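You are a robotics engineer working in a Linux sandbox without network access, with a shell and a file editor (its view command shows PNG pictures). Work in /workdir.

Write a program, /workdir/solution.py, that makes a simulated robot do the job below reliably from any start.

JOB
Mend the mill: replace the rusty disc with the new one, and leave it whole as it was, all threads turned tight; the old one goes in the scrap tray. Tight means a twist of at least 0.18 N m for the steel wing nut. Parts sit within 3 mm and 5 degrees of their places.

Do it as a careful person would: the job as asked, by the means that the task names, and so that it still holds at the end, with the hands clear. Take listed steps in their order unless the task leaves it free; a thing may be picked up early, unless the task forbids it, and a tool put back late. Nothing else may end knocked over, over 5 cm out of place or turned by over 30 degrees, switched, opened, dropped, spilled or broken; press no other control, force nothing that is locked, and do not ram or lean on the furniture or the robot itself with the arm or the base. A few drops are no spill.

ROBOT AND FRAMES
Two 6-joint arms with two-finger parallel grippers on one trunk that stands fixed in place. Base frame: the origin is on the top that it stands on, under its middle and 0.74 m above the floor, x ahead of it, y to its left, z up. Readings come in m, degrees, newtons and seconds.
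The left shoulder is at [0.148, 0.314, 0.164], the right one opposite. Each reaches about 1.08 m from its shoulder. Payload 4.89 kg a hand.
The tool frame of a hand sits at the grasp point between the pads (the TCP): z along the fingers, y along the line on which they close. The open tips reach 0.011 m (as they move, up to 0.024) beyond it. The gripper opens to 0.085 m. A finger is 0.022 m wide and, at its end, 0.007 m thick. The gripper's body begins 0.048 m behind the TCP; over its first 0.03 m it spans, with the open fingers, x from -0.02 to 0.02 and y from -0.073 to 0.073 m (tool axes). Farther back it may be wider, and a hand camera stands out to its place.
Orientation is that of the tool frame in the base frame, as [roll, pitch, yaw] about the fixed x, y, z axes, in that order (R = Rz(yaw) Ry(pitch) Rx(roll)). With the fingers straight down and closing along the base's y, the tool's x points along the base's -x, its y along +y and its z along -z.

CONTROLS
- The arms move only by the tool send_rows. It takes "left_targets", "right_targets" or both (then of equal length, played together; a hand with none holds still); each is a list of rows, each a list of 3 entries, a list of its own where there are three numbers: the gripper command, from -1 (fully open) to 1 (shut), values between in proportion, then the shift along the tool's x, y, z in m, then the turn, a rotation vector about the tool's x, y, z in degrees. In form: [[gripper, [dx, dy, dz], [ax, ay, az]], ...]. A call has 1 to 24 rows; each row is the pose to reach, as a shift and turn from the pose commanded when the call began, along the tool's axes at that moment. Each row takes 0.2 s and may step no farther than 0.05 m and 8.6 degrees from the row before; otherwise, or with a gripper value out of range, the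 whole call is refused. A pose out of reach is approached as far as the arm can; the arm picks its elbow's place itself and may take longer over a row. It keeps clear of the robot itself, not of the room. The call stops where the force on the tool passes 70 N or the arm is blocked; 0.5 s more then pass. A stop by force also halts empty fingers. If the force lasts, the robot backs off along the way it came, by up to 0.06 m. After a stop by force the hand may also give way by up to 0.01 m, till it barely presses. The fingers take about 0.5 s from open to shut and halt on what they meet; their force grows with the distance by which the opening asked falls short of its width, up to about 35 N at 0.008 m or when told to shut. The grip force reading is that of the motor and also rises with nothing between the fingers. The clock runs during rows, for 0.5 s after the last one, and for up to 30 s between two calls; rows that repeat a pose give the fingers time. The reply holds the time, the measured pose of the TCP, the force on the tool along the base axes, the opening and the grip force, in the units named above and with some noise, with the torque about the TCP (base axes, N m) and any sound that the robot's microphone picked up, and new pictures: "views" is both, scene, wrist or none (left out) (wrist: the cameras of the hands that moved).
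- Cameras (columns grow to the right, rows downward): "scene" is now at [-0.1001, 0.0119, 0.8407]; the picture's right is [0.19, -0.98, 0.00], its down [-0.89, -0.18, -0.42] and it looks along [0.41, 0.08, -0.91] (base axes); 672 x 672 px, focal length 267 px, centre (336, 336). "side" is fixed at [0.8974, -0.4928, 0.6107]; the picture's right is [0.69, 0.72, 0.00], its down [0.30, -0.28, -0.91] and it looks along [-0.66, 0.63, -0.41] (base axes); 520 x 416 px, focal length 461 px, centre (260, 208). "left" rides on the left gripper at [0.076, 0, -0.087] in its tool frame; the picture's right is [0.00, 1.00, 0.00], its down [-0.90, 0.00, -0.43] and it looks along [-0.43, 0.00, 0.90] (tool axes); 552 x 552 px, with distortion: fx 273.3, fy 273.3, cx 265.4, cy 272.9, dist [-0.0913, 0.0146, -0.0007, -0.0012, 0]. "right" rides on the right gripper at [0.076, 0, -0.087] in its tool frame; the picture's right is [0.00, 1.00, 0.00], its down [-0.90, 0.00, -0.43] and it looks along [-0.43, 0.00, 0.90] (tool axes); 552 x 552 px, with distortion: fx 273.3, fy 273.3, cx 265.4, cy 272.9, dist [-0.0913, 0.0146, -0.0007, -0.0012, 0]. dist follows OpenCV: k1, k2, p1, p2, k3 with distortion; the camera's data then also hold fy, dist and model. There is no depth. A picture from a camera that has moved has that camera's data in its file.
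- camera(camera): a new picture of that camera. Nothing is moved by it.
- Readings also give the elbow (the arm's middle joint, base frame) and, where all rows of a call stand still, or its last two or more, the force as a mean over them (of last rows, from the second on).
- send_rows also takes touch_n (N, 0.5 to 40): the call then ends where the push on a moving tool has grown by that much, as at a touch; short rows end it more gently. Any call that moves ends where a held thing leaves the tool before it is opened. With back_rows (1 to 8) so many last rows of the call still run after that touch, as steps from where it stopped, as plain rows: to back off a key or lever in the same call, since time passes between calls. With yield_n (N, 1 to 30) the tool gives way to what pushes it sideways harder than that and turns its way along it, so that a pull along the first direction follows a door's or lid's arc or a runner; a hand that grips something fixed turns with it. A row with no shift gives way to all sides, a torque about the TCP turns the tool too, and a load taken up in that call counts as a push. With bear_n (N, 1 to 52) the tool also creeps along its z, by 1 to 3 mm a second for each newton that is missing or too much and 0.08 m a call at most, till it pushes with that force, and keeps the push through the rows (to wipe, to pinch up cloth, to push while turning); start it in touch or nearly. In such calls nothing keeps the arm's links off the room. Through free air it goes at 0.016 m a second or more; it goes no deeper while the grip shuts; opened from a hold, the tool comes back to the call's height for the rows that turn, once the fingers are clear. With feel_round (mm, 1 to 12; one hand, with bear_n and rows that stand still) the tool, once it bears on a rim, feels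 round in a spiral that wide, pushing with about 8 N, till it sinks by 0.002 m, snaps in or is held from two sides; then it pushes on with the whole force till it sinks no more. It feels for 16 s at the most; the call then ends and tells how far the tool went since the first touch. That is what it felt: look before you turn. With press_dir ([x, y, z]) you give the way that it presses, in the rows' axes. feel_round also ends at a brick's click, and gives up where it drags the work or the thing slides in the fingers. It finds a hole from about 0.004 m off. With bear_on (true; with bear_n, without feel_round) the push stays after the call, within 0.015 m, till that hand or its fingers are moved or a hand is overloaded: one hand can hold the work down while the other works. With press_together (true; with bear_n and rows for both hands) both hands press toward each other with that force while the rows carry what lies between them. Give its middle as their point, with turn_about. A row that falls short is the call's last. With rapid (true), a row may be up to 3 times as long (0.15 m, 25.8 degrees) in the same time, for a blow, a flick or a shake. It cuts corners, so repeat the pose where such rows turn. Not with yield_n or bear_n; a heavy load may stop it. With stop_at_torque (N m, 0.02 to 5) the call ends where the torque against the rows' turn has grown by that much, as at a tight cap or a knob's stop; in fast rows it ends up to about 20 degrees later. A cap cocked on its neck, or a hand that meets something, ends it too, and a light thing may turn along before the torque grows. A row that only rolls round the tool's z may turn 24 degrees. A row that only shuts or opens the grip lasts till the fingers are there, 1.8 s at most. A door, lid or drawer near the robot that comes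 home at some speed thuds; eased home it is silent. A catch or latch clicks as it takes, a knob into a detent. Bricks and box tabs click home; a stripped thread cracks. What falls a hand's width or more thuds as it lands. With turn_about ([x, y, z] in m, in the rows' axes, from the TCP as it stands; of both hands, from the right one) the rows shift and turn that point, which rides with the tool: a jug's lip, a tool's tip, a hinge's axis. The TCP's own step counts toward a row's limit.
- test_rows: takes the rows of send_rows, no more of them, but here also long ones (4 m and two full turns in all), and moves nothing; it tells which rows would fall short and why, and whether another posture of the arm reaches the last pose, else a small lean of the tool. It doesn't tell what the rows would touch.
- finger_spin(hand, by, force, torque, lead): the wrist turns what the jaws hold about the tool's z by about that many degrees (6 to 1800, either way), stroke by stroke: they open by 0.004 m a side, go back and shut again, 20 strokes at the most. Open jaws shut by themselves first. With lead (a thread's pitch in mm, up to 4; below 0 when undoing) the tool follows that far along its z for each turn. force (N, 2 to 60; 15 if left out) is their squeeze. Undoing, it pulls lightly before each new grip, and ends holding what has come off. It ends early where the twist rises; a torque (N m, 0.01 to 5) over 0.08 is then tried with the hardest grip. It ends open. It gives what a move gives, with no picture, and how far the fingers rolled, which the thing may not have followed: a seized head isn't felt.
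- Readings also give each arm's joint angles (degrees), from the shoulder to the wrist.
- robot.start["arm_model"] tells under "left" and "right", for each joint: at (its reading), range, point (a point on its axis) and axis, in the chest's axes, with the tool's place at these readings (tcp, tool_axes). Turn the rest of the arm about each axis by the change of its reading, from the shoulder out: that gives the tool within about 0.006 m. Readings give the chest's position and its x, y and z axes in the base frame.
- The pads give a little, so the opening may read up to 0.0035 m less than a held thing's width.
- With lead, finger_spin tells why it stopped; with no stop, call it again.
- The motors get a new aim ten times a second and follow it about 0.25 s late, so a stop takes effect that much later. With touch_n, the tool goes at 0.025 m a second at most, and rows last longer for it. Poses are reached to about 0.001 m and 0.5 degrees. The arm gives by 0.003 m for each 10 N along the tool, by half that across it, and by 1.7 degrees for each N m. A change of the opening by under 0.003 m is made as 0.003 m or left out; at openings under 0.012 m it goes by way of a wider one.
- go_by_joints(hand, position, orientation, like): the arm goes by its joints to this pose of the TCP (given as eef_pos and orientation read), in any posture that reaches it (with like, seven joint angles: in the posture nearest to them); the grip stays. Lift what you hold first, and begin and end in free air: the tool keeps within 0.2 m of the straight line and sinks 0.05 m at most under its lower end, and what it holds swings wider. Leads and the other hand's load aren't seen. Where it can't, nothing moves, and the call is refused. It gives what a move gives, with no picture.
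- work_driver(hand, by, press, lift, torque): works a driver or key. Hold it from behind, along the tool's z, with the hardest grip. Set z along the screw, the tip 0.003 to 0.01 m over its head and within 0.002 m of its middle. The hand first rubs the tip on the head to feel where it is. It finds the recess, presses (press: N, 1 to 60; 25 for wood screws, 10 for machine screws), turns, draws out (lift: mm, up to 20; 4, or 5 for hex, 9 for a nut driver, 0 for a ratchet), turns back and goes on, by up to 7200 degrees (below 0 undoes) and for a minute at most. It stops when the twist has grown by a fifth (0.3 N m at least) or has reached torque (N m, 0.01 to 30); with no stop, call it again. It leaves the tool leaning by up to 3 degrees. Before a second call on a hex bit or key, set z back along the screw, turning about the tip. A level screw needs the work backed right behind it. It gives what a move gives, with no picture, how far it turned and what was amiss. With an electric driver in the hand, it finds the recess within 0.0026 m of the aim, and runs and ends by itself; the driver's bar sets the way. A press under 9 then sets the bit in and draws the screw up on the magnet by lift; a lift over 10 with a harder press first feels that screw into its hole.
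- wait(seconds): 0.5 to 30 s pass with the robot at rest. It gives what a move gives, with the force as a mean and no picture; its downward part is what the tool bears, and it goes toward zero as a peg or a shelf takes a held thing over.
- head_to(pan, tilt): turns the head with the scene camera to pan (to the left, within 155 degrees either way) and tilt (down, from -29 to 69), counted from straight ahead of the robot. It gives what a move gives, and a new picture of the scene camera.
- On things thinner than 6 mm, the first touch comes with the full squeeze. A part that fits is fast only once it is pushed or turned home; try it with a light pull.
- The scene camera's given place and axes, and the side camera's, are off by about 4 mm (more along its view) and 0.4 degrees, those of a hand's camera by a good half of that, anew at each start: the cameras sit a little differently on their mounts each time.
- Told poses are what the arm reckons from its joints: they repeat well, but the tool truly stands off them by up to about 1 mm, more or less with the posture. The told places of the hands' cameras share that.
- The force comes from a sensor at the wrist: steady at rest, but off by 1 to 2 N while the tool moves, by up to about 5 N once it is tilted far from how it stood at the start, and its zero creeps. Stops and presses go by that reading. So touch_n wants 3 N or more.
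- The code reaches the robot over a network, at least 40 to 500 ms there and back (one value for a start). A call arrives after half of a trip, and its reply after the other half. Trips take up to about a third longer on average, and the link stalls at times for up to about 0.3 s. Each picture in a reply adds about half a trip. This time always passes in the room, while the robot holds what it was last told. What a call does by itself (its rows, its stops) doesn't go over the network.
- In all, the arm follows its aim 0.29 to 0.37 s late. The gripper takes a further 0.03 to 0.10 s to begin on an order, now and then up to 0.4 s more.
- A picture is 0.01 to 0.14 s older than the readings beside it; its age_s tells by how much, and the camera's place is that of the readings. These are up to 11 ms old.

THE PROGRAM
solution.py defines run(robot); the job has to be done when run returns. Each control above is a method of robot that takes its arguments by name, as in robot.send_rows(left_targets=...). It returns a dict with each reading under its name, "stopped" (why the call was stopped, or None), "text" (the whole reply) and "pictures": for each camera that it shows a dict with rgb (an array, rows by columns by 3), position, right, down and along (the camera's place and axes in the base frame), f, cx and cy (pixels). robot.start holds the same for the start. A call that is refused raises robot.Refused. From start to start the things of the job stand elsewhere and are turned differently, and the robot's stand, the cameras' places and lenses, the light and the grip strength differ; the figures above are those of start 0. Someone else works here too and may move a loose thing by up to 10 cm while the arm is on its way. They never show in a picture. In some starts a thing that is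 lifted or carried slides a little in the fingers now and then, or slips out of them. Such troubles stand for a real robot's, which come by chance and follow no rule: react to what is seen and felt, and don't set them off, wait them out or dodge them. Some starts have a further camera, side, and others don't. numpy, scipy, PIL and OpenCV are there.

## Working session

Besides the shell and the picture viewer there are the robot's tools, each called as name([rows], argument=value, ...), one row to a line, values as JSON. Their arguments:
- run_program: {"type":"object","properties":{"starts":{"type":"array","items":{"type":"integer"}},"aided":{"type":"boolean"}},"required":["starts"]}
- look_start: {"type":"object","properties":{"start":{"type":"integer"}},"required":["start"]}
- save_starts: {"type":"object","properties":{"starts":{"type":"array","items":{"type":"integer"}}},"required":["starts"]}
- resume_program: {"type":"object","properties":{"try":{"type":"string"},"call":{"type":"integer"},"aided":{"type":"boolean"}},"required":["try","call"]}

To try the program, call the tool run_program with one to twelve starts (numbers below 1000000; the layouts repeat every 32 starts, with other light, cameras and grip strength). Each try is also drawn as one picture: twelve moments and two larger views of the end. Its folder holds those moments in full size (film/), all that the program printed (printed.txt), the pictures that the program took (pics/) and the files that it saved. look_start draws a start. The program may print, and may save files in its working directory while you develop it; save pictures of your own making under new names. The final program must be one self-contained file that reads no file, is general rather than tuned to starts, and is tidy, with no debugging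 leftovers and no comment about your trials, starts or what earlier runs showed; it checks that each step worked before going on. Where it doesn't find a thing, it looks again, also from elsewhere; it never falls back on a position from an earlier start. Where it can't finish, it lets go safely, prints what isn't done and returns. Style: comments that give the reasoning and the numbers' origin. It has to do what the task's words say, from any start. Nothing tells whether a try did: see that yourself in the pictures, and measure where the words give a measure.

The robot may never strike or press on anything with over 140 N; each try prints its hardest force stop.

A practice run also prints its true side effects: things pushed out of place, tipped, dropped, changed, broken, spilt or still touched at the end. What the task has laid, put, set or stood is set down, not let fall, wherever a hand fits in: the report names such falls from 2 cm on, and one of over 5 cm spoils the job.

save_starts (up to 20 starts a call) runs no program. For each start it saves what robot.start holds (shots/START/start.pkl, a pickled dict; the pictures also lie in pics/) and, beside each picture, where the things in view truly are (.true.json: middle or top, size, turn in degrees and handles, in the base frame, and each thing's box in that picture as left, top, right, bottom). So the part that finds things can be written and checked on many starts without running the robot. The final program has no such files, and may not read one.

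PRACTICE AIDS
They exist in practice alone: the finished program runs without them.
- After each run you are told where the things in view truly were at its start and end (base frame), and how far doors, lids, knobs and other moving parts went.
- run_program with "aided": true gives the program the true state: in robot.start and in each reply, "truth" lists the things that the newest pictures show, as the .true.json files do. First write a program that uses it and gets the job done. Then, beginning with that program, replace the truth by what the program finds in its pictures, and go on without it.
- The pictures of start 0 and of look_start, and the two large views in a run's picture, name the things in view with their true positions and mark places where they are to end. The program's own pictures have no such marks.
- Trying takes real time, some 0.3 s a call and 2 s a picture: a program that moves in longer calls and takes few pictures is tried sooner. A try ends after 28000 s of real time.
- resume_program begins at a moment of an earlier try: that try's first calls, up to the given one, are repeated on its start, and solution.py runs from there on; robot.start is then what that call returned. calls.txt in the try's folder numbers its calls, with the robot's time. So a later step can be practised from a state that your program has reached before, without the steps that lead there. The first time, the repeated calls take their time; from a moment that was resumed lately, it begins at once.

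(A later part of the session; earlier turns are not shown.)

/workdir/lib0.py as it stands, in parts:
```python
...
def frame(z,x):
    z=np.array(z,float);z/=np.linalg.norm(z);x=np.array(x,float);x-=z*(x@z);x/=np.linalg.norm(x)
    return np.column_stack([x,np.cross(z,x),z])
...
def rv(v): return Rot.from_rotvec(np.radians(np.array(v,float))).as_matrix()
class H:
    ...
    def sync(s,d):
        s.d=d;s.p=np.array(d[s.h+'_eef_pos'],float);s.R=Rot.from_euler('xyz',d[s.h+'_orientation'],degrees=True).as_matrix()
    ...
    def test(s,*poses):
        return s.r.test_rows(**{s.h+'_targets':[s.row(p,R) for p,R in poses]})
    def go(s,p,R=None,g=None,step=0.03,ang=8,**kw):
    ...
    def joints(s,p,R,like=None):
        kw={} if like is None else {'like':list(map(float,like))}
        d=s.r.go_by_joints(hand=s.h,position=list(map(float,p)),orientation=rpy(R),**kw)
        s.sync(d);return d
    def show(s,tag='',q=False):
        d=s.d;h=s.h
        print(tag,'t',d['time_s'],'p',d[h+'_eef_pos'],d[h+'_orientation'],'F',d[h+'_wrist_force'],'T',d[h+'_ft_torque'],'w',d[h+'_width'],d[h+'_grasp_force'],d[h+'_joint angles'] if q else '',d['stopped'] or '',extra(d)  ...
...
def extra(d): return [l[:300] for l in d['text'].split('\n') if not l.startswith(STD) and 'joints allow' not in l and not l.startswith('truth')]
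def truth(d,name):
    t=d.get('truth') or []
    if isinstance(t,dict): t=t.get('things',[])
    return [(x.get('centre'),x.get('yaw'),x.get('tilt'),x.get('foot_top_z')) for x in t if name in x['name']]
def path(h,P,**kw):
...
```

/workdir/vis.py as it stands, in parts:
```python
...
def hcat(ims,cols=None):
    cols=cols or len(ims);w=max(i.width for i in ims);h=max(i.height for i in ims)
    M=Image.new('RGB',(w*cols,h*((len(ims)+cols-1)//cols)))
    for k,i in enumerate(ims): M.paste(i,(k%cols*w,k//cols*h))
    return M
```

run_program(starts=[0,32,64], aided=true)

```text
start 0: the program ran to its end; ended at 68 s after 29 calls; force stops 0; side effects: none; picture: runs/009_start0/film.png
truly, at the start (base frame, m): new disc middle [0.135, 0.173, 0.021], turned -25.0 degrees; mill yoke middle [0.108, 0.1, 0.124], turned 0.0 degrees; steel wing nut middle [0.134, 0.16, 0.125], turned -3.0 degrees; steel wing nut middle [0.134, 0.04, 0.125], turned -3.0 degrees; rusty disc middle [0.092, 0.1, 0.124], turned 180.0 degrees; nix scrap top [0.145, -0.12, 0.004], turned 87.0 degrees
truly, at the end (base frame, m): new disc middle [0.135, 0.173, 0.021], turned -25.0 degrees; mill yoke middle [0.108, 0.1, 0.124], turned 0.0 degrees; steel wing nut middle [0.134, 0.16, 0.125], turned 3.0 degrees; steel wing nut middle [0.137, 0.04, 0.125], turned -90.0 degrees; rusty disc middle [0.092, 0.1, 0.124], turned 180.0 degrees; nix scrap top [0.145, -0.12, 0.004], turned 87.0 degrees; scrap tray middle [0.145, -0.12, 0.015], turned 87.0 degrees; hand mill crank middle [-0.115, 0.101, 0.053], turned to 0.0 degrees (shut 0.0, open 360.0)
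truly, parts that move: hand mill crank turns from 0 (shut) to 360 (open) degrees: 0 at the start, 0 to 0 on the way, 0 at the end
 t 6.2 p [0.1626, 0.0536, 0.1346] [-179.8, -45.2, 180.0] F [2.1, -1.6, 0.5] T [0.15, 0.12, -0.2] w 0.0 27.9   
0.5 8.8 [3.0, 0.1, 4.9] [([0.134, 0.04, 0.125], 90, [0.113, 0.137])] 
1.0 11.5 [1.3, -2.0, 0.2] [([0.135, 0.04, 0.125], 90, [0.106, 0.144])] 
1.5 14.1 [3.4, -0.3, 4.9] [([0.135, 0.04, 0.125], 90, [0.114, 0.136])] 
2.0 16.6 [1.5, -1.6, 0.0] [([0.135, 0.04, 0.125], 90, [0.106, 0.144])] 
2.5 19.2 [5.0, -3.0, 3.9] [([0.135, 0.04, 0.125], 90, [0.116, 0.135])] 
3.0 21.8 [1.1, -1.8, 0.0] [([0.136, 0.04, 0.125], 90, [0.106, 0.145])] 
3.5 24.3 [4.6, -2.7, 2.8] [([0.136, 0.04, 0.125], 90, [0.117, 0.134])] 
4.0 26.8 [1.3, -1.8, 0.2] [([0.136, 0.04, 0.125], 90, [0.106, 0.144])] 
4.5 29.4 [5.0, -3.0, 3.0] [([0.136, 0.04, 0.125], 90, [0.117, 0.133])] 
5.0 31.9 [1.2, -1.8, 0.2] [([0.137, 0.04, 0.125], 90, [0.106, 0.144])] 
5.5 34.4 [4.3, -1.9, 2.9] [([0.137, 0.04, 0.125], 90, [0.117, 0.133])] 
6.0 36.9 [1.3, -1.9, -0.2] [([0.137, 0.04, 0.125], 90, [0.106, 0.144])] 
6.5 39.5 [2.7, -1.2, 0.7] [([0.137, 0.04, 0.125], 90, [0.111, 0.139])] 
7.0 42.0 [3.3, -2.8, 0.3] [([0.137, 0.04, 0.125], 90, [0.114, 0.136])] 
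7.5 44.5 [1.2, -1.4, 0.2] [([0.137, 0.04, 0.125], 90, [0.108, 0.142])] 
8.0 47.1 [1.4, -1.7, 0.3] [([0.137, 0.04, 0.125], 90, [0.107, 0.143])] 
8.5 49.7 [1.1, -1.7, 0.7] [([0.137, 0.04, 0.125], 90, [0.107, 0.143])] 
9.0 52.2 [1.3, -2.2, 0.5] [([0.137, 0.04, 0.125], 90, [0.107, 0.143])] 
9.5 54.7 [1.4, -1.5, 0.9] [([0.137, 0.04, 0.125], 90, [0.107, 0.143])] 
10.0 57.2 [1.5, -2.1, 0.6] [([0.137, 0.04, 0.125], 90, [0.107, 0.143])] 
10.5 59.9 [1.4, -1.8, 0.6] [([0.137, 0.04, 0.125], 90, [0.107, 0.143])] 
11.0 62.4 [2.1, -1.6, 0.2] [([0.137, 0.04, 0.125], 90, [0.107, 0.143])] 
11.5 64.8 [1.5, -1.7, 0.7] [([0.137, 0.04, 0.125], 90, [0.107, 0.143])] 
12.0 67.3 [1.6, -1.7, 0.5] [([0.137, 0.04, 0.125], 90, [0.107, 0.143])] 
92.24831748008728

start 32: the program ran to its end; ended at 70 s after 29 calls; force stops 0; side effects: none; picture: runs/009_start32/film.png
truly, at the start (base frame, m): new disc middle [0.135, 0.173, 0.021], turned -25.0 degrees; mill yoke middle [0.108, 0.1, 0.124], turned 0.0 degrees; steel wing nut middle [0.134, 0.16, 0.125], turned -3.0 degrees; steel wing nut middle [0.134, 0.04, 0.125], turned -3.0 degrees; rusty disc middle [0.092, 0.1, 0.124], turned -180.0 degrees; nix scrap top [0.145, -0.12, 0.004], turned 87.0 degrees
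truly, at the end (base frame, m): new disc middle [0.135, 0.173, 0.021], turned -25.0 degrees; mill yoke middle [0.107, 0.1, 0.124], turned 0.0 degrees; steel wing nut middle [0.134, 0.16, 0.125], turned 3.0 degrees; steel wing nut middle [0.138, 0.04, 0.125], turned -90.0 degrees; rusty disc middle [0.092, 0.1, 0.124], turned -180.0 degrees; nix scrap top [0.145, -0.12, 0.004], turned 87.0 degrees; scrap tray middle [0.145, -0.12, 0.015], turned 87.0 degrees; hand mill crank middle [-0.115, 0.101, 0.053], turned to 0.0 degrees (shut 0.0, open 360.0)
truly, parts that move: hand mill crank turns from 0 (shut) to 360 (open) degrees: 0 at the start, 0 to 0 on the way, 0 at the end
 t 6.3 p [0.1638, 0.0534, 0.1341] [-179.8, -45.1, 179.7] F [1.3, -0.3, -1.3] T [0.08, 0.3, 0.0] w 0.0 30.0   
0.5 9.0 [3.6, 3.0, 3.7] [([0.134, 0.04, 0.125], 90, [0.113, 0.137])] 
1.0 11.7 [4.9, -2.5, -1.4] [([0.135, 0.04, 0.125], 90, [0.111, 0.139])] 
1.5 14.4 [7.9, 0.0, 4.4] [([0.135, 0.04, 0.125], 90, [0.114, 0.136])] 
2.0 17.0 [1.5, -0.1, -2.0] [([0.136, 0.04, 0.125], 90, [0.106, 0.145])] 
2.5 19.7 [3.7, 2.2, 3.2] [([0.136, 0.04, 0.125], 90, [0.113, 0.137])] 
3.0 22.2 [1.0, -0.2, -1.9] [([0.136, 0.04, 0.125], 90, [0.106, 0.145])] 
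3.5 24.7 [3.5, 0.3, 2.6] [([0.136, 0.04, 0.125], 90, [0.114, 0.136])] 
4.0 27.3 [1.3, -0.6, -1.8] [([0.137, 0.04, 0.125], 90, [0.106, 0.144])] 
4.5 30.0 [4.3, 0.6, 2.0] [([0.137, 0.04, 0.125], 90, [0.115, 0.135])] 
5.0 32.5 [1.1, -0.6, -1.4] [([0.137, 0.04, 0.125], 90, [0.106, 0.145])] 
5.5 35.2 [3.7, -0.9, 2.0] [([0.137, 0.04, 0.125], 90, [0.116, 0.134])] 
6.0 37.8 [1.2, -0.2, -1.3] [([0.137, 0.04, 0.125], 90, [0.106, 0.144])] 
6.5 40.5 [4.3, -0.9, 2.3] [([0.138, 0.04, 0.125], 90, [0.116, 0.134])] 
7.0 43.0 [1.4, -0.3, -1.5] [([0.138, 0.04, 0.125], 90, [0.106, 0.144])] 
7.5 45.6 [1.4, 0.3, -0.9] [([0.138, 0.04, 0.125], 90, [0.106, 0.144])] 
8.0 48.1 [1.1, -0.2, -1.6] [([0.138, 0.04, 0.125], 90, [0.106, 0.144])] 
8.5 50.8 [1.3, 0.0, -1.1] [([0.138, 0.04, 0.125], 90, [0.106, 0.144])] 
9.0 53.4 [1.4, -0.1, -1.8] [([0.138, 0.04, 0.125], 90, [0.106, 0.144])] 
9.5 55.9 [1.3, -0.2, -1.2] [([0.138, 0.04, 0.125], 90, [0.106, 0.144])] 
10.0 58.5 [1.2, -0.1, -1.3] [([0.138, 0.04, 0.125], 90, [0.106, 0.144])] 
10.5 61.1 [1.4, -0.4, -1.1] [([0.138, 0.04, 0.125], 90, [0.106, 0.144])] 
11.0 63.7 [1.1, 0.2, -1.5] [([0.138, 0.04, 0.125], 90, [0.106, 0.144])] 
11.5 66.2 [1.4, 0.2, -1.3] [([0.138, 0.04, 0.125], 90, [0.106, 0.144])] 
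12.0 68.8 [1.6, 0.1, -1.5] [([0.138, 0.04, 0.125], 90, [0.106, 0.144])] 
100.2279486656189

start 64: the program ran to its end; ended at 66 s after 29 calls; force stops 0; side effects: none; picture: runs/009_start64/film.png
truly, at the start (base frame, m): new disc middle [0.135, 0.173, 0.021], turned -25.0 degrees; mill yoke middle [0.108, 0.1, 0.124], turned 0.0 degrees; steel wing nut middle [0.134, 0.16, 0.125], turned -3.0 degrees; rusty disc middle [0.092, 0.1, 0.124], turned -180.0 degrees; nix scrap top [0.145, -0.12, 0.004], turned 87.0 degrees
truly, at the end (base frame, m): new disc middle [0.135, 0.173, 0.021], turned -25.0 degrees; mill yoke middle [0.107, 0.1, 0.124], turned 0.0 degrees; steel wing nut middle [0.134, 0.16, 0.125], turned 3.0 degrees; steel wing nut middle [0.137, 0.04, 0.125], turned 90.0 degrees; rusty disc middle [0.092, 0.1, 0.124], turned -180.0 degrees; nix scrap top [0.145, -0.12, 0.004], turned 87.0 degrees; scrap tray middle [0.145, -0.12, 0.015], turned 87.0 degrees; hand mill crank middle [-0.115, 0.101, 0.053], turned to 0.0 degrees (shut 0.0, open 360.0)
truly, parts that move: hand mill crank turns from 0 (shut) to 360 (open) degrees: 0 at the start, 0 to 0 on the way, 0 at the end
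 t 6.0 p [0.1635, 0.0544, 0.1344] [179.8, -45.0, -180.0] F [-2.8, 1.9, -0.2] T [-0.21, -0.25, 0.27] w 0.0 25.0   
0.5 8.6 [-0.5, 4.7, 2.8] [([0.134, 0.04, 0.125], 90, [0.113, 0.137])] 
1.0 11.2 [-3.5, 2.2, -1.0] [([0.135, 0.04, 0.125], 90, [0.106, 0.144])] 
1.5 13.7 [-0.5, 4.0, 2.5] [([0.135, 0.04, 0.125], 90, [0.113, 0.137])] 
2.0 16.2 [-2.9, 2.7, -1.2] [([0.135, 0.04, 0.125], 90, [0.106, 0.145])] 
2.5 18.7 [-1.2, 4.1, 2.5] [([0.135, 0.04, 0.125], 90, [0.114, 0.136])] 
3.0 21.1 [-3.2, 2.3, -1.1] [([0.136, 0.04, 0.125], 90, [0.106, 0.145])] 
3.5 23.6 [-0.6, 3.1, 2.0] [([0.136, 0.04, 0.125], 90, [0.115, 0.135])] 
4.0 26.0 [-1.7, 1.8, -1.4] [([0.136, 0.04, 0.125], 90, [0.106, 0.144])] 
4.5 28.5 [0.6, 3.4, 1.1] [([0.136, 0.04, 0.125], 90, [0.117, 0.134])] 
5.0 31.0 [-2.4, 1.6, -1.7] [([0.136, 0.04, 0.125], 90, [0.106, 0.144])] 
5.5 33.4 [0.2, 1.1, 2.0] [([0.137, 0.04, 0.125], 90, [0.117, 0.133])] 
6.0 36.0 [-2.9, 2.6, -1.6] [([0.137, 0.04, 0.125], 90, [0.106, 0.145])] 
6.5 38.5 [-2.8, 2.2, -0.6] [([0.137, 0.04, 0.125], 90, [0.106, 0.144])] 
7.0 41.0 [-1.7, 2.4, -0.8] [([0.137, 0.04, 0.125], 90, [0.106, 0.144])] 
7.5 43.4 [-2.9, 2.8, -0.1] [([0.137, 0.04, 0.125], 90, [0.106, 0.144])] 
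8.0 45.9 [-2.7, 2.5, -1.2] [([0.137, 0.04, 0.125], 90, [0.106, 0.144])] 
8.5 48.4 [-3.3, 2.4, -0.8] [([0.137, 0.04, 0.125], 90, [0.106, 0.144])] 
9.0 50.9 [-2.9, 2.2, -1.9] [([0.137, 0.04, 0.125], 90, [0.106, 0.144])] 
9.5 53.3 [-2.6, 2.6, 0.0] [([0.137, 0.04, 0.125], 90, [0.106, 0.144])] 
10.0 55.8 [-3.6, 2.7, -1.0] [([0.137, 0.04, 0.125], 90, [0.106, 0.144])] 
10.5 58.3 [-2.6, 2.2, -1.0] [([0.137, 0.04, 0.125], 90, [0.106, 0.144])] 
11.0 60.7 [-2.9, 2.0, -0.7] [([0.137, 0.04, 0.125], 90, [0.106, 0.144])] 
11.5 63.2 [-3.0, 2.6, 0.0] [([0.137, 0.04, 0.125], 90, [0.106, 0.144])] 
12.0 65.6 [-2.2, 2.0, -1.5] [([0.137, 0.04, 0.125], 90, [0.106, 0.144])] 
90.12282371520996
```

```bash
cd /workdir; python3 - <<E
from vis import *
fs=sorted(glob.glob('runs/009_start0/pics/*_right.png'))[1:]
hcat([Image.open(f).crop((190,190,350,350)).resize((480,480),Image.LANCZOS) for f in fs[:3]],3).save('v/a.png')
E
```

```text
(no output)
```

View /workdir/v/a.png

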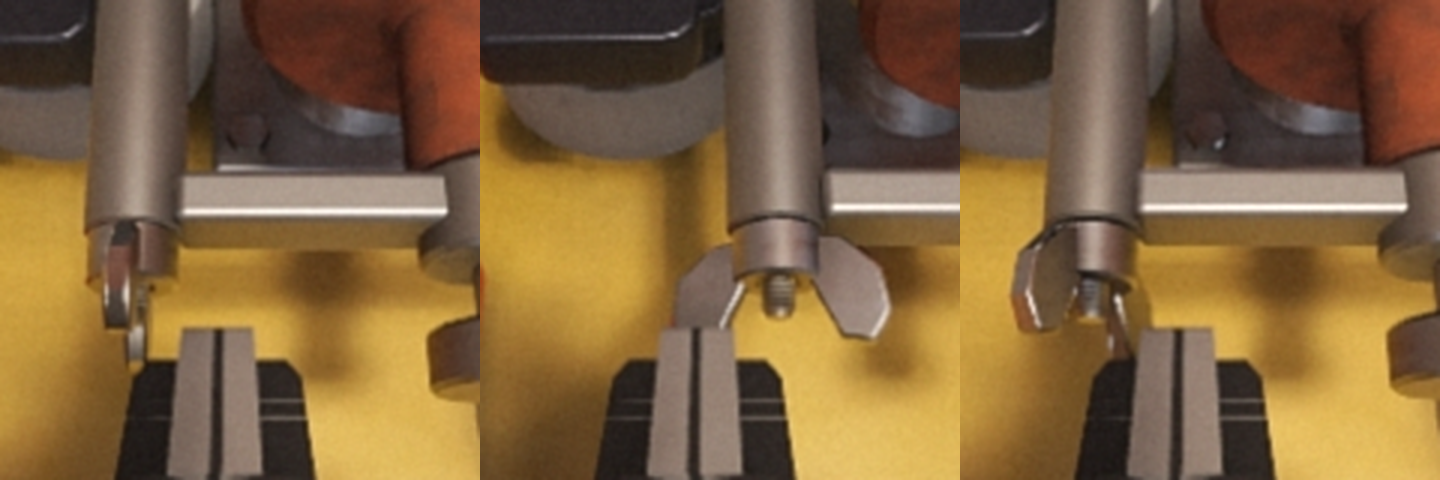

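```bash
cd /workdir; cat > e6.py <<'E'
def probe(r,p,R,g,dirv=(0,0,-1),dist=0.03,n=3):
    r.go(p,R,g=g);r.go(p);f0=np.array(r.d['right_mean force'])
    d=r.go(np.array(p)+dist*np.array(dirv),step=0.002,touch_n=4)
    d=r.r.wait(seconds=0.6);f=np.array(d['right_mean force'] if 'right_mean force' in d else d['right_wrist_force'])-f0
    print('probe g',g,'w',d['right_width'],d['right_eef_pos'],d['right_orientation'],f.round(1))
    r.sync(d);r.go(p)
def geom(robot):
    r=H(robot,'right')
    Rd=frame([0,0,-1],[-1,0,0])
    c=np.array([0.22,-0.02,0])
    r.go(c+[0,0,0.1],Rd)
    for g in (1,0.8,0.4,0,-0.5,-1): probe(r,c+[0,0,0.032],Rd,g)
    for v in ([0,45,0],[0,-30,0],[30,0,0],[-30,0,0]):
        R=Rd@rv(v);probe(r,c+[0,0,0.036],R,1)
def crank(robot):
    r=H(robot,'right')
    R=frame([-1,0,-1],[0,0,1])
    off=R@[0.011,0,0.024]
    r.joints([0.25,0.04,0.25],R)
    def at(s,th,rad=0.014): return np.array([0.124+s,0.04+rad*np.cos(th),0.125+rad*np.sin(th)])-off
    r.go(at(0.04,0),R,g=1);r.go(at(0.011,0),step=0.008);r.go(r.p,views='wrist');r.show()
    def st(tag):
        d=r.d;n=[(x[0],x[2],x[3]) for x in truth(d,'nut') if x[0][1]<0.1]
        print(tag,d['time_s'],d['right_wrist_force'],n,extra(d) or '');return n
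    for k in range(44):
        th=np.pi*(k+np.arange(1,9)/8)
        path(r,[(at(0.011+0.001*max(0,t-1)/2/np.pi,t),R) for t in th],views='wrist' if k%6==0 else 'none');n=st((k+1)/2)
        if not n or n[0][0][2]<0.11: break
    robot.camera(camera='right')
def mapping(robot):
    r=H(robot,'right')
    r.joints([0.1,-0.15,0.33],frame([0.4,0.2,-1],[1,0,0]))
    # beta: tilt from the nut's axis; phi: 0 = from above, 90 = from the right side
    for y in (-0.16,-0.11,-0.06,-0.04,-0.01,0.04):
        print('y',y,'phi',list(range(-60,121,20)))
        for b in (30,45,55,65,75,90):
            row=''
            for ph in range(-60,121,20):
                B,P=np.radians([b,ph]);z=np.array([np.cos(B),np.sin(B)*np.sin(P),-np.sin(B)*np.cos(P)])
                R=frame(z,[1,0,0]);p=np.array([0.062,y,0.125])-R@[0.011,0,0.024]
                t=r.test((p,R))['text']
                row+=' '+('o' if 'every row' in t else 'x' if 'no clear' in t else '?')+('b' if 'body' in t else 'j' if 'joint' in t else 'a' if 'other arm' in t else 's' if 'itself' in t else ' ')
                if '?' in row[-2:]: last=t
            print(b,row)
    print(last)
def run(robot):
    h=robot.start.get('head pan, tilt')
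    if h is None: mapping(robot)
    elif h[0]>5: crank(robot)
    else: geom(robot)
E
cat lib0.py e6.py > solution.py
```

```text
(no output)
```

run_program(starts=[0,32,7], aided=true)

```text
start 0: the program ran to its end; ended at 118 s after 49 calls; force stops 0; side effects: none; picture: runs/010_start0/film.png
truly, at the start (base frame, m): new disc middle [0.135, 0.173, 0.021], turned -25.0 degrees; mill yoke middle [0.108, 0.1, 0.124], turned 0.0 degrees; steel wing nut middle [0.134, 0.16, 0.125], turned -3.0 degrees; steel wing nut middle [0.134, 0.04, 0.125], turned -3.0 degrees; rusty disc middle [0.092, 0.1, 0.124], turned 180.0 degrees; nix scrap top [0.145, -0.12, 0.004], turned 87.0 degrees
truly, at the end (base frame, m): new disc middle [0.135, 0.173, 0.021], turned -25.0 degrees; mill yoke middle [0.108, 0.1, 0.124], turned 0.0 degrees; steel wing nut middle [0.134, 0.16, 0.125], turned -7.0 degrees; steel wing nut middle [0.14, 0.04, 0.125], turned 90.0 degrees; rusty disc middle [0.092, 0.1, 0.124], turned 180.0 degrees; nix scrap top [0.145, -0.12, 0.004], turned 87.0 degrees; scrap tray middle [0.145, -0.12, 0.015], turned 87.0 degrees; hand mill crank middle [-0.115, 0.101, 0.053], turned to 0.0 degrees (shut 0.0, open 360.0)
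truly, parts that move: hand mill crank turns from 0 (shut) to 360 (open) degrees: 0 at the start, 0 to 0 on the way, 0 at the end
, 0.04, 0.125], 90, [0.106, 0.144])] 
5.5 34.2 [3.3, -0.5, 3.0] [([0.137, 0.04, 0.125], 90, [0.112, 0.138])] 
6.0 36.7 [1.5, -1.8, 0.3] [([0.137, 0.04, 0.125], 90, [0.106, 0.144])] 
6.5 39.2 [3.2, -0.1, 3.6] [([0.137, 0.04, 0.125], 90, [0.113, 0.138])] 
7.0 41.8 [1.6, -1.9, 0.5] [([0.138, 0.04, 0.125], 90, [0.106, 0.144])] 
7.5 44.3 [3.5, -0.8, 3.2] [([0.138, 0.04, 0.125], 90, [0.114, 0.136])] 
8.0 46.8 [1.2, -1.3, -0.1] [([0.138, 0.04, 0.125], 90, [0.106, 0.144])] 
8.5 49.3 [3.9, -1.3, 3.1] [([0.138, 0.04, 0.125], 90, [0.114, 0.136])] 
9.0 51.9 [1.3, -1.7, 0.2] [([0.139, 0.04, 0.125], 90, [0.106, 0.144])] 
9.5 54.4 [5.8, -1.9, 3.7] [([0.139, 0.04, 0.125], 90, [0.116, 0.134])] 
10.0 57.0 [1.2, -1.4, 0.3] [([0.139, 0.04, 0.125], 90, [0.106, 0.144])] 
10.5 59.5 [6.3, -2.2, 3.9] [([0.139, 0.04, 0.125], 90, [0.116, 0.134])] 
11.0 62.0 [1.3, -1.8, 0.4] [([0.139, 0.04, 0.125], 90, [0.107, 0.143])] 
11.5 64.5 [1.3, -1.8, 1.0] [([0.14, 0.04, 0.125], 90, [0.111, 0.139])] 
12.0 67.0 [4.2, -3.2, -1.9] [([0.14, 0.04, 0.125], 90, [0.114, 0.136])] 
12.5 69.5 [1.6, -1.6, 0.6] [([0.14, 0.04, 0.125], 90, [0.107, 0.143])] 
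13.0 72.2 [1.4, -1.8, 0.0] [([0.14, 0.04, 0.125], 90, [0.107, 0.144])] 
13.5 74.7 [1.3, -1.5, 1.2] [([0.14, 0.04, 0.125], 90, [0.107, 0.144])] 
14.0 77.2 [1.7, -1.4, 0.7] [([0.14, 0.04, 0.125], 90, [0.107, 0.144])] 
14.5 79.7 [1.7, -2.0, 1.5] [([0.14, 0.04, 0.125], 90, [0.107, 0.144])] 
15.0 82.2 [1.7, -1.8, 0.4] [([0.14, 0.04, 0.125], 90, [0.107, 0.144])] 
15.5 84.7 [1.5, -1.8, 1.0] [([0.14, 0.04, 0.125], 90, [0.107, 0.144])] 
16.0 87.3 [2.0, -1.5, 0.3] [([0.14, 0.04, 0.125], 90, [0.107, 0.144])] 
16.5 89.8 [1.3, -1.4, 0.7] [([0.14, 0.04, 0.125], 90, [0.107, 0.144])] 
17.0 92.3 [1.8, -2.2, 0.6] [([0.14, 0.04, 0.125], 90, [0.107, 0.144])] 
17.5 94.8 [1.7, -1.6, 0.8] [([0.14, 0.04, 0.125], 90, [0.107, 0.144])] 
18.0 97.3 [1.6, -1.9, 0.3] [([0.14, 0.04, 0.125], 90, [0.107, 0.144])] 
18.5 99.8 [1.3, -1.3, 0.8] [([0.14, 0.04, 0.125], 90, [0.107, 0.144])] 
19.0 102.6 [1.6, -1.9, -0.1] [([0.14, 0.04, 0.125], 90, [0.107, 0.144])] 
19.5 105.1 [1.7, -1.9, 0.7] [([0.14, 0.04, 0.125], 90, [0.107, 0.144])] 
20.0 107.6 [1.6, -1.8, 0.4] [([0.14, 0.04, 0.125], 90, [0.107, 0.144])] 
20.5 110.1 [1.4, -1.7, 0.6] [([0.14, 0.04, 0.125], 90, [0.107, 0.144])] 
21.0 112.6 [1.9, -1.6, 0.1] [([0.14, 0.04, 0.125], 90, [0.107, 0.144])] 
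21.5 115.1 [1.6, -1.6, 0.8] [([0.14, 0.04, 0.125], 90, [0.107, 0.144])] 
22.0 117.7 [1.9, -1.5, -0.1] [([0.14, 0.04, 0.125], 90, [0.107, 0.144])]

start 32: the program ran to its end; ended at 84 s after 51 calls; force stops 0; side effects: none; picture: runs/010_start32/film.png
truly, at the start (base frame, m): new disc middle [0.135, 0.173, 0.021], turned -25.0 degrees; mill yoke middle [0.108, 0.1, 0.124], turned 0.0 degrees; steel wing nut middle [0.134, 0.16, 0.125], turned -3.0 degrees; steel wing nut middle [0.134, 0.04, 0.125], turned -3.0 degrees; rusty disc middle [0.092, 0.1, 0.124], turned -180.0 degrees; nix scrap top [0.145, -0.12, 0.004], turned 87.0 degrees
truly, at the end (base frame, m): new disc middle [0.135, 0.173, 0.021], turned -25.0 degrees; mill yoke middle [0.107, 0.1, 0.124], turned 0.0 degrees; rusty disc middle [0.092, 0.1, 0.124], turned -180.0 degrees; nix scrap top [0.14, -0.14, 0.004], turned 80.0 degrees; scrap tray middle [0.14, -0.14, 0.015], turned 80.0 degrees; hand mill crank middle [-0.115, 0.101, 0.053], turned to 0.0 degrees (shut 0.0, open 360.0)
truly, parts that move: hand mill crank turns from 0 (shut) to 360 (open) degrees: 0 at the start, 0 to 0 on the way, 0 at the end
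w 6 (right hand): the force on the tool changed by as much as was asked; the commanded pose now lies on the row's line, as far along as the tool got
probe g 1 w 0.0 [0.2203, -0.0194, 0.0241] [-179.9, -0.1, 180.0] [-0.2  0.5  0.3]
STOPPED stopped in row 6 (right hand): the force on the tool changed by as much as was asked; the commanded pose now lies on the row's line, as far along as the tool got
probe g 0.8 w 0.0081 [0.2204, -0.0193, 0.0245] [-179.9, -0.1, 180.0] [ 0.1 -0.4  0.9]
STOPPED stopped in row 6 (right hand): the force on the tool changed by as much as was asked; the commanded pose now lies on the row's line, as far along as the tool got
probe g 0.4 w 0.0261 [0.219, -0.0208, 0.0242] [179.6, 0.4, -180.0] [0.2 0.4 0.6]
STOPPED stopped in row 7 (right hand): the force on the tool changed by as much as was asked; the commanded pose now lies on the row's line, as far along as the tool got
probe g 0 w 0.0429 [0.2204, -0.0193, 0.0223] [-179.9, -0.1, 180.0] [-0.1 -0.3  1.2]
STOPPED stopped in row 9 (right hand): the force on the tool changed by as much as was asked; the commanded pose now lies on the row's line, as far along as the tool got
probe g -0.5 w 0.0641 [0.2207, -0.0202, 0.0181] [-179.9, -0.1, 180.0] [ 0.1 -0.3  0.9]
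STOPPED stopped in row 12 (right hand): the force on the tool changed by as much as was asked; the commanded pose now lies on the row's line, as far along as the tool got
probe g -1 w 0.0847 [0.2197, -0.0202, 0.0111] [-179.9, -0.1, 180.0] [-0.1 -0.6  1.2]
STOPPED stopped in row 8 (right hand): the force on the tool changed by as much as was asked; the commanded pose now lies on the row's line, as far along as the tool got
probe g 1 w 0.0 [0.2202, -0.0204, 0.0248] [179.8, -44.8, -179.8] [0.3 0.2 0.7]
STOPPED stopped in row 7 (right hand): the force on the tool changed by as much as was asked; the commanded pose now lies on the row's line, as far along as the tool got
probe g 1 w 0.0 [0.2197, -0.0199, 0.0265] [179.8, 29.9, -180.0] [-0.1 -0.   0.5]
STOPPED stopped in row 2 (right hand): the force on the tool changed by as much as was asked; the commanded pose now lies on the row's line, as far along as the tool got
probe g 1 w 0.0 [0.2171, -0.0244, 0.0355] [-152.2, 0.9, -176.8] [ 5.7 14.1  0.5]
STOPPED stopped in row 9 (right hand): the force on the tool changed by as much as was asked; the commanded pose now lies on the row's line, as far along as the tool got
probe g 1 w 0.0 [0.2202, -0.0199, 0.023] [150.2, 0.1, 179.7] [0.1 0.2 0.4]

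start 7: the program ran to its end; ended at 24 s after 361 calls; force stops 0; side effects: none; picture: runs/010_start7/film.png
truly, at the start (base frame, m): new disc middle [0.175, -0.233, 0.021], turned -48.0 degrees; mill yoke middle [0.092, 0.0, 0.124], turned 180.0 degrees; steel wing nut middle [0.066, -0.06, 0.125], turned 177.0 degrees; steel wing nut middle [0.066, 0.06, 0.125], turned 177.0 degrees; rusty disc middle [0.108, 0.0, 0.124], turned 0.0 degrees; nix scrap top [0.063, 0.211, 0.004], turned -77.0 degrees; leaflet middle [0.355, 0.242, 0.133], turned -105.0 degrees; hand mill crank middle [0.315, -0.001, 0.053], turned to 0.0 degrees (shut 0.0, open 360.0)
truly, at the end (base frame, m): new disc middle [0.175, -0.233, 0.021], turned -48.0 degrees; mill yoke middle [0.092, 0.0, 0.124], turned 180.0 degrees; steel wing nut middle [0.066, -0.06, 0.125], turned 177.0 degrees; steel wing nut middle [0.066, 0.06, 0.125], turned 177.0 degrees; rusty disc middle [0.108, 0.0, 0.124], turned 0.0 degrees; nix scrap top [0.063, 0.211, 0.004], turned -77.0 degrees; leaflet middle [0.355, 0.242, 0.133], turned -105.0 degrees; hand mill crank middle [0.315, -0.001, 0.053], turned to 0.0 degrees (shut 0.0, open 360.0)
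truly, parts that move: hand mill crank turns from 0 (shut) to 360 (open) degrees: 0 at the start, 0 to 0 on the way, 0 at the end
y -0.16 phi [-60, -40, -20, 0, 20, 40, 60, 80, 100, 120]
30  xb o  o  o  o  o  ?b xb xb ?b
45  xb o  o  o  o  xb xb xb xb xb
55  xb xb o  o  o  ?b ?b xb xb x 
65  xb xb o  o  o  ?b xb x  x  x 
75  xb xb o  o  o  xb x  x  x  x 
90  o  o  o  o  o  xb x  x  x  x 
y -0.11 phi [-60, -40, -20, 0, 20, 40, 60, 80, 100, 120]
30  xb xb o  o  o  o  o  xb xb xb
45  xb xb o  o  o  o  xb xb ?b xb
55  xb xb o  o  o  xb ?b xb xb xb
65  xb xb xb o  o  ?b xb xb xb x 
75  xb xb xb o  o  ?b xb x  x  x 
90  xb o  o  o  o  xb x  x  x  x 
y -0.06 phi [-60, -40, -20, 0, 20, 40, 60, 80, 100, 120]
30  xb xb xb xb xb xb o  xb xb xb
45  xb xb xb xb xb o  o  xb ?b xb
55  xb xb xb xb o  o  xb ?b ?b xb
65  xb xb xb o  o  xb ?b xb xb xb
75  xb xb xb o  o  xb xb xb xb ? 
90  o  o  o  o  o  xb xb x  x  x 
y -0.04 phi [-60, -40, -20, 0, 20, 40, 60, 80, 100, 120]
30  xb xb xb xb xb xb o  xb xb xb
45  xb xb xb xb xb xb o  ?b ?b xb
55  xb xb xb xb xb o  ?b ?b ?b xb
65  xb xb xb xb o  o  ?b xb xb xb
75  xb xb xb o  o  xb ?b xb xb xb
90  xa o  o  o  o  xb xb xj x  ? 
y -0.01 phi [-60, -40, -20, 0, 20, 40, 60, 80, 100, 120]
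30  xb xb xb xb xb xb xb xb xb xb
45  xb xb xb xb xb xb xb o  xb xb
55  xb xb xb xb xb xb o  ?b xb xb
65  xb xb xb xb o  o  ?b ?b xb xb
75  xb ?b xb xb o  o  ?b xb xb xb
90  xa o  o  o  o  o  ?b xb xb x 
y 0.04 phi [-60, -40, -20, 0, 20, 40, 60, 80, 100, 120]
30  xb xb xb xb xb xb xb xb xb xb
45  ?b xb xb xb xb xb xb xb xb xb
55  xb ?b xb xb xb xb xb xb xb xb
65  xb ?b xb xb xb xb xb xb xb xb
75  xa xb xb xb xb xb o  xb xb xb
90  xa xa o  o  o  o  ?b ?b xb xb
right hand would fall short: row 1 (row 1: the arm would meet the robot's body; short by 0.125 m and 34.0 degrees; another posture of the arm reaches the last pose)
```

```bash
cd /workdir; python3 - <<E
from vis import *
fs=sorted(glob.glob('runs/010_start0/pics/*_right.png'))[1:]
print(fs)
hcat([Image.open(f).crop((210,190,350,330)).resize((420,420),Image.LANCZOS) for f in fs[:8]],4).save('v/a.png')
E
```

```text
['runs/010_start0/pics/005_right.png', 'runs/010_start0/pics/006_right.png', 'runs/010_start0/pics/015_right.png', 'runs/010_start0/pics/024_right.png', 'runs/010_start0/pics/033_right.png', 'runs/010_start0/pics/041_right.png', 'runs/010_start0/pics/050_right.png', 'runs/010_start0/pics/058_right.png', 'runs/010_start0/pics/066_right.png', 'runs/010_start0/pics/069_right.png']
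```

View /workdir/v/a.png

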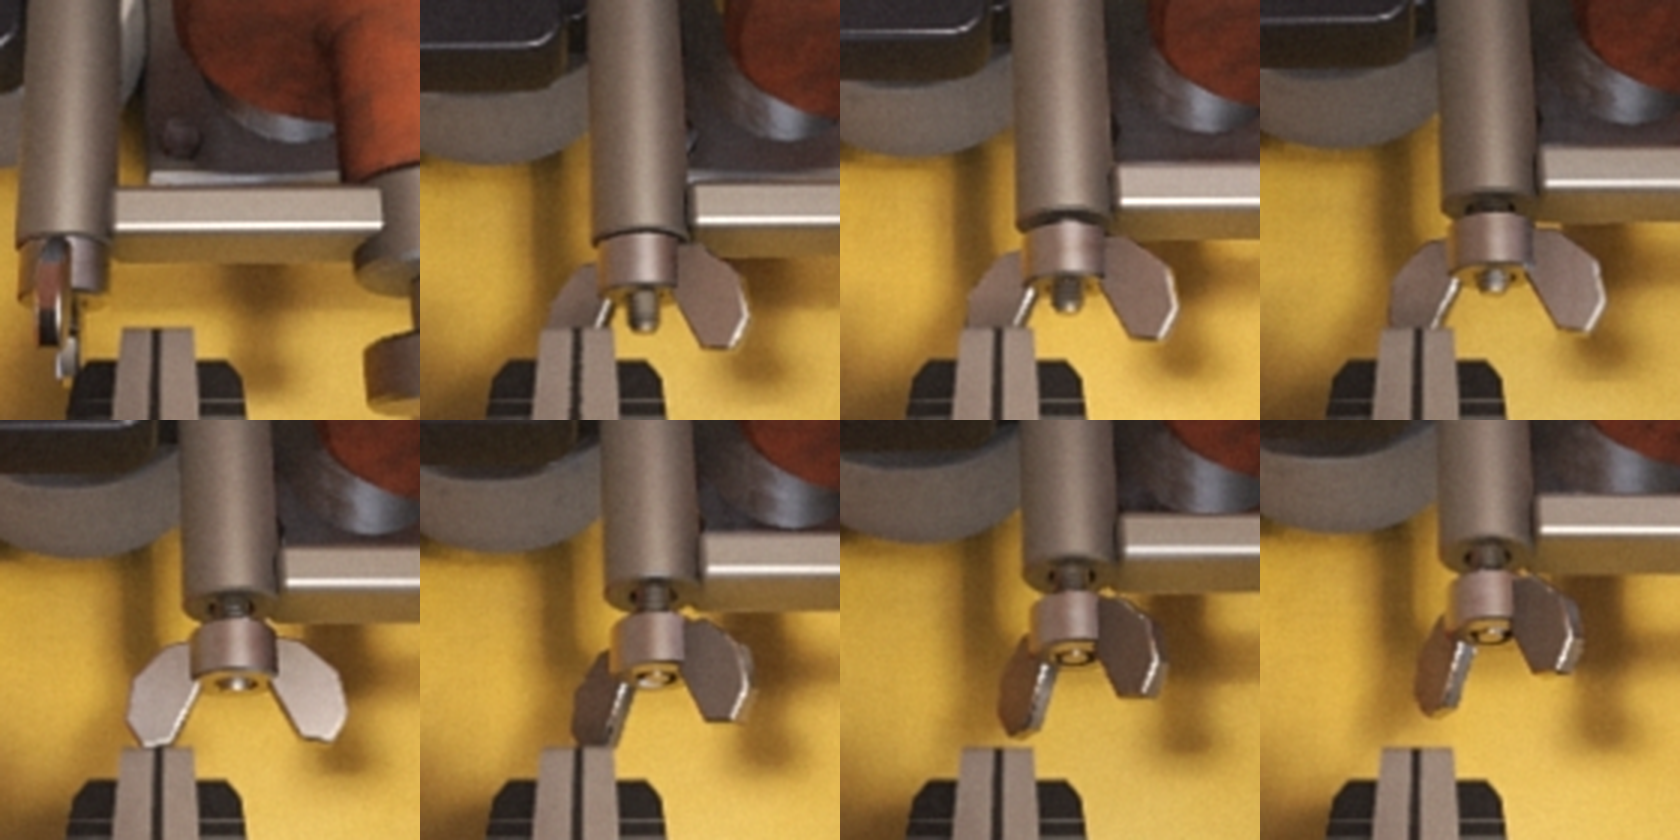

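```bash
cd /workdir
cat > e7.py <<'E'
def run(robot):
    h=robot.start.get('head pan, tilt')
    r=H(robot,'right')
    fine=h[0]>5
    R=frame([-1,0,-1],[0,0,1]) if fine else frame([-1,0,-0.3],[0,0,1])
    off=R@[0.011,0,0.024] if fine else R@[0.008,0,0.024]
    r.joints([0.25,0.04,0.25],R)
    def at(s,th,rad=0.014): return np.array([0.124+s,0.04+rad*np.cos(th),0.125+rad*np.sin(th)])-off
    if not fine:
        def at(s,th): return np.array([0.124+s,0.04+0.013*np.cos(th),0.125+0.017*np.sin(th)])-R@[0,0,0.024]+[0.003,0,0]
    r.go(at(0.04,0),R,g=1);r.go(at(0.009,0),step=0.008);r.go(r.p,views='wrist');r.show()
    f0=np.array(r.d['right_wrist_force'])
    def st(tag):
        d=r.d;n=[(x[0],x[2],x[3]) for x in truth(d,'nut') if x[0][1]<0.1]
        print(tag,(np.array(d['right_wrist_force'])-f0).round(1),n,extra(d) or '');return n
    if fine:
        for k in range(1,19):
            path(r,[(at(0.009,k*np.pi/6),R)],views='wrist' if k>3 else 'none');st(k*30)
        return
    s=0.009
    for k in range(60):
        th=np.pi*(k+np.arange(1,7)/6)
        path(r,[(at(s,t),R) for t in th],views='wrist' if k%8==0 else 'none');n=st((k+1)/2)
        if not n or n[0][0][2]<0.11: break
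        s=n[0][0][0]-0.125
    robot.camera(camera='right')
E
cat lib0.py e7.py > solution.py
```

```text
(no output)
```

run_program(starts=[0,32], aided=true)

```text
start 0: the program ran to its end; ended at 29 s after 22 calls; force stops 1, the hardest at 72 N; side effects: nix nut1 is still touched; picture: runs/011_start0/film.png
truly, at the start (base frame, m): new disc middle [0.135, 0.173, 0.021], turned -25.0 degrees; mill yoke middle [0.108, 0.1, 0.124], turned 0.0 degrees; steel wing nut middle [0.134, 0.16, 0.125], turned -3.0 degrees; steel wing nut middle [0.134, 0.04, 0.125], turned -3.0 degrees; rusty disc middle [0.092, 0.1, 0.124], turned 180.0 degrees; nix scrap top [0.145, -0.12, 0.004], turned 87.0 degrees
truly, at the end (base frame, m): new disc middle [0.135, 0.173, 0.021], turned -25.0 degrees; mill yoke middle [0.108, 0.1, 0.124], turned -22.0 degrees; steel wing nut middle [0.134, 0.16, 0.125], turned -55.0 degrees; steel wing nut middle [0.135, 0.04, 0.125], turned 90.0 degrees; rusty disc middle [0.092, 0.1, 0.124], turned 180.0 degrees; nix scrap top [0.145, -0.12, 0.004], turned 87.0 degrees; scrap tray middle [0.145, -0.12, 0.015], turned 87.0 degrees; hand mill crank middle [-0.115, 0.101, 0.053], turned to 0.0 degrees (shut 0.0, open 360.0); leaflet middle [-0.204, -0.198, 0.133], turned 94.0 degrees
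truly, parts that move: hand mill crank turns from 0 (shut) to 360 (open) degrees: 0 at the start, 0 to 0 on the way, 0 at the end
 t 6.2 p [0.1574, 0.0539, 0.1344] [-179.8, -45.2, 180.0] F [2.1, -1.6, 0.5] T [0.16, 0.12, -0.21] w 0.0 28.5   
30 [ 2.8  1.5 -7.6] [([0.134, 0.04, 0.125], 90, [0.107, 0.143])] 
60 [  8.2  10.9 -21.6] [([0.134, 0.04, 0.125], 90, [0.106, 0.144])] 
90 [ 1.7  2.9 -0.7] [([0.134, 0.04, 0.125], 90, [0.106, 0.144])] 
120 [1.4 3.5 1. ] [([0.134, 0.04, 0.125], 90, [0.113, 0.137])] 
150 [3.2 2.5 2.5] [([0.134, 0.04, 0.125], 90, [0.114, 0.136])] 
180 [2.6 5.8 7.5] [([0.134, 0.04, 0.125], 90, [0.109, 0.141])] 
210 [ 4.8  4.1 15.5] [([0.134, 0.04, 0.125], 90, [0.106, 0.144])] 
240 [  5.4 -10.9  29. ] [([0.134, 0.04, 0.125], 90, [0.106, 0.145])] 
270 [  6.8 -34.2  35.2] [([0.134, 0.04, 0.125], 90, [0.106, 0.145])] 
300 [ 10.4 -53.4  31.1] [([0.134, 0.04, 0.125], 90, [0.106, 0.144])] 
STOP stopped in row 1 (right hand): the force on the tool passed its limit at 72 N (the readings are from after the stop); the commanded pose is now the measured one ['stops so far: 1, the hardest at 72 N', 'stopped in row 1 (right hand): the force on the tool passed its limit at 72 N (the readings are from after the stop); the commanded pose is now the measured one']
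330 [ 1.7 -2.4  0.5] [([0.134, 0.04, 0.125], 90, [0.106, 0.144])] ['stops so far: 1, the hardest at 72 N', 'stopped in row 1 (right hand): the force on the tool passed its limit at 72 N (the readings are from after the stop); the commanded pose is now the measured one']
360 [-0.6  0.2 -0.2] [([0.134, 0.04, 0.125], 90, [0.106, 0.144])] ['stops so far: 1, the hardest at 72 N']
390 [  2.2   1.  -10.2] [([0.134, 0.04, 0.125], 90, [0.106, 0.144])] ['stops so far: 1, the hardest at 72 N']
420 [  5.9   5.7 -21.5] [([0.134, 0.04, 0.125], 90, [0.106, 0.144])] ['stops so far: 1, the hardest at 72 N']
450 [ 10.    7.7 -12.3] [([0.135, 0.04, 0.125], 90, [0.106, 0.145])] ['stops so far: 1, the hardest at 72 N']
480 [5.7 5.7 0.4] [([0.135, 0.04, 0.125], 90, [0.111, 0.139])] ['stops so far: 1, the hardest at 72 N']
510 [3.5 3.4 3.7] [([0.135, 0.04, 0.125], 90, [0.115, 0.135])] ['stops so far: 1, the hardest at 72 N']
540 [ 3.8 10.2  6.7] [([0.135, 0.04, 0.125], 90, [0.109, 0.141])] ['stops so far: 1, the hardest at 72 N']

start 32: the program ran to its end; ended at 121 s after 65 calls; force stops 28, the hardest at 93 N; side effects: nix nut1 is still touched; picture: runs/011_start32/film.png
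truly, at the start (base frame, m): new disc middle [0.135, 0.173, 0.021], turned -25.0 degrees; mill yoke middle [0.108, 0.1, 0.124], turned 0.0 degrees; steel wing nut middle [0.134, 0.16, 0.125], turned -3.0 degrees; steel wing nut middle [0.134, 0.04, 0.125], turned -3.0 degrees; rusty disc middle [0.092, 0.1, 0.124], turned -180.0 degrees; nix scrap top [0.145, -0.12, 0.004], turned 87.0 degrees
truly, at the end (base frame, m): new disc middle [0.135, 0.173, 0.021], turned -25.0 degrees; mill yoke middle [0.107, 0.1, 0.124], turned 0.0 degrees; steel wing nut middle [0.134, 0.16, 0.125], turned -19.0 degrees; steel wing nut middle [0.135, 0.04, 0.125], turned -90.0 degrees; rusty disc middle [0.092, 0.1, 0.124], turned -180.0 degrees; nix scrap top [0.145, -0.12, 0.004], turned 87.0 degrees; scrap tray middle [0.145, -0.12, 0.015], turned 87.0 degrees; hand mill crank middle [-0.115, 0.101, 0.053], turned to 0.0 degrees (shut 0.0, open 360.0); leaflet middle [-0.204, -0.198, 0.133], turned 94.0 degrees
truly, parts that move: hand mill crank turns from 0 (shut) to 360 (open) degrees: 0 at the start, 0 to 0 on the way, 0 at the end
 the tool passed its limit at 78 N (the readings are from after the stop); the commanded pose is now the measured one']
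27.0 [  2.1  -0.2 -11.6] [([0.135, 0.04, 0.125], 90, [0.106, 0.145])] ['stops so far: 25, the hardest at 93 N']
STOP stopped in row 4 (right hand): the force on the tool passed its limit at 80 N (the readings are from after the stop); the commanded pose is now the measured one ['stops so far: 26, the hardest at 93 N', 'stopped in row 4 (right hand): the force on the tool passed its limit at 80 N (the readings are from after the stop); the commanded pose is now the measured one']
27.5 [ 1.6  2.4 -3.9] [([0.135, 0.04, 0.125], 90, [0.106, 0.144])] ['stops so far: 26, the hardest at 93 N', 'stopped in row 4 (right hand): the force on the tool passed its limit at 80 N (the readings are from after the stop); the commanded pose is now the measured one']
28.0 [  2.5  -1.6 -12.2] [([0.135, 0.04, 0.125], 90, [0.106, 0.145])] ['stops so far: 26, the hardest at 93 N']
STOP stopped in row 4 (right hand): the force on the tool passed its limit at 80 N (the readings are from after the stop); the commanded pose is now the measured one ['stops so far: 27, the hardest at 93 N', 'stopped in row 4 (right hand): the force on the tool passed its limit at 80 N (the readings are from after the stop); the commanded pose is now the measured one']
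28.5 [ 1.6  2.7 -3.6] [([0.135, 0.04, 0.125], 90, [0.106, 0.144])] ['stops so far: 27, the hardest at 93 N', 'stopped in row 4 (right hand): the force on the tool passed its limit at 80 N (the readings are from after the stop); the commanded pose is now the measured one']
29.0 [ -0.4  -2.  -10.5] [([0.135, 0.04, 0.125], 90, [0.106, 0.144])] ['stops so far: 27, the hardest at 93 N']
STOP stopped in row 4 (right hand): the force on the tool passed its limit at 82 N (the readings are from after the stop); the commanded pose is now the measured one ['stops so far: 28, the hardest at 93 N', 'stopped in row 4 (right hand): the force on the tool passed its limit at 82 N (the readings are from after the stop); the commanded pose is now the measured one']
29.5 [ 0.8  1.7 -5.6] [([0.136, 0.04, 0.125], 90, [0.106, 0.144])] ['stops so far: 28, the hardest at 93 N', 'stopped in row 4 (right hand): the force on the tool passed its limit at 82 N (the readings are from after the stop); the commanded pose is now the measured one']
30.0 [ 1.2 -2.  -8.3] [([0.135, 0.04, 0.125], 90, [0.106, 0.144])] ['stops so far: 28, the hardest at 93 N']
```

```bash
cd /workdir; python3 - <<E
from vis import *
fs=sorted(glob.glob('runs/011_start0/pics/*_right.png'))[2:]
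hcat([Image.open(f).crop((190,200,350,340)).resize((320,280),Image.LANCZOS) for f in fs[:15]],5).save('v/a.png')
E
```

```text
(no output)
```

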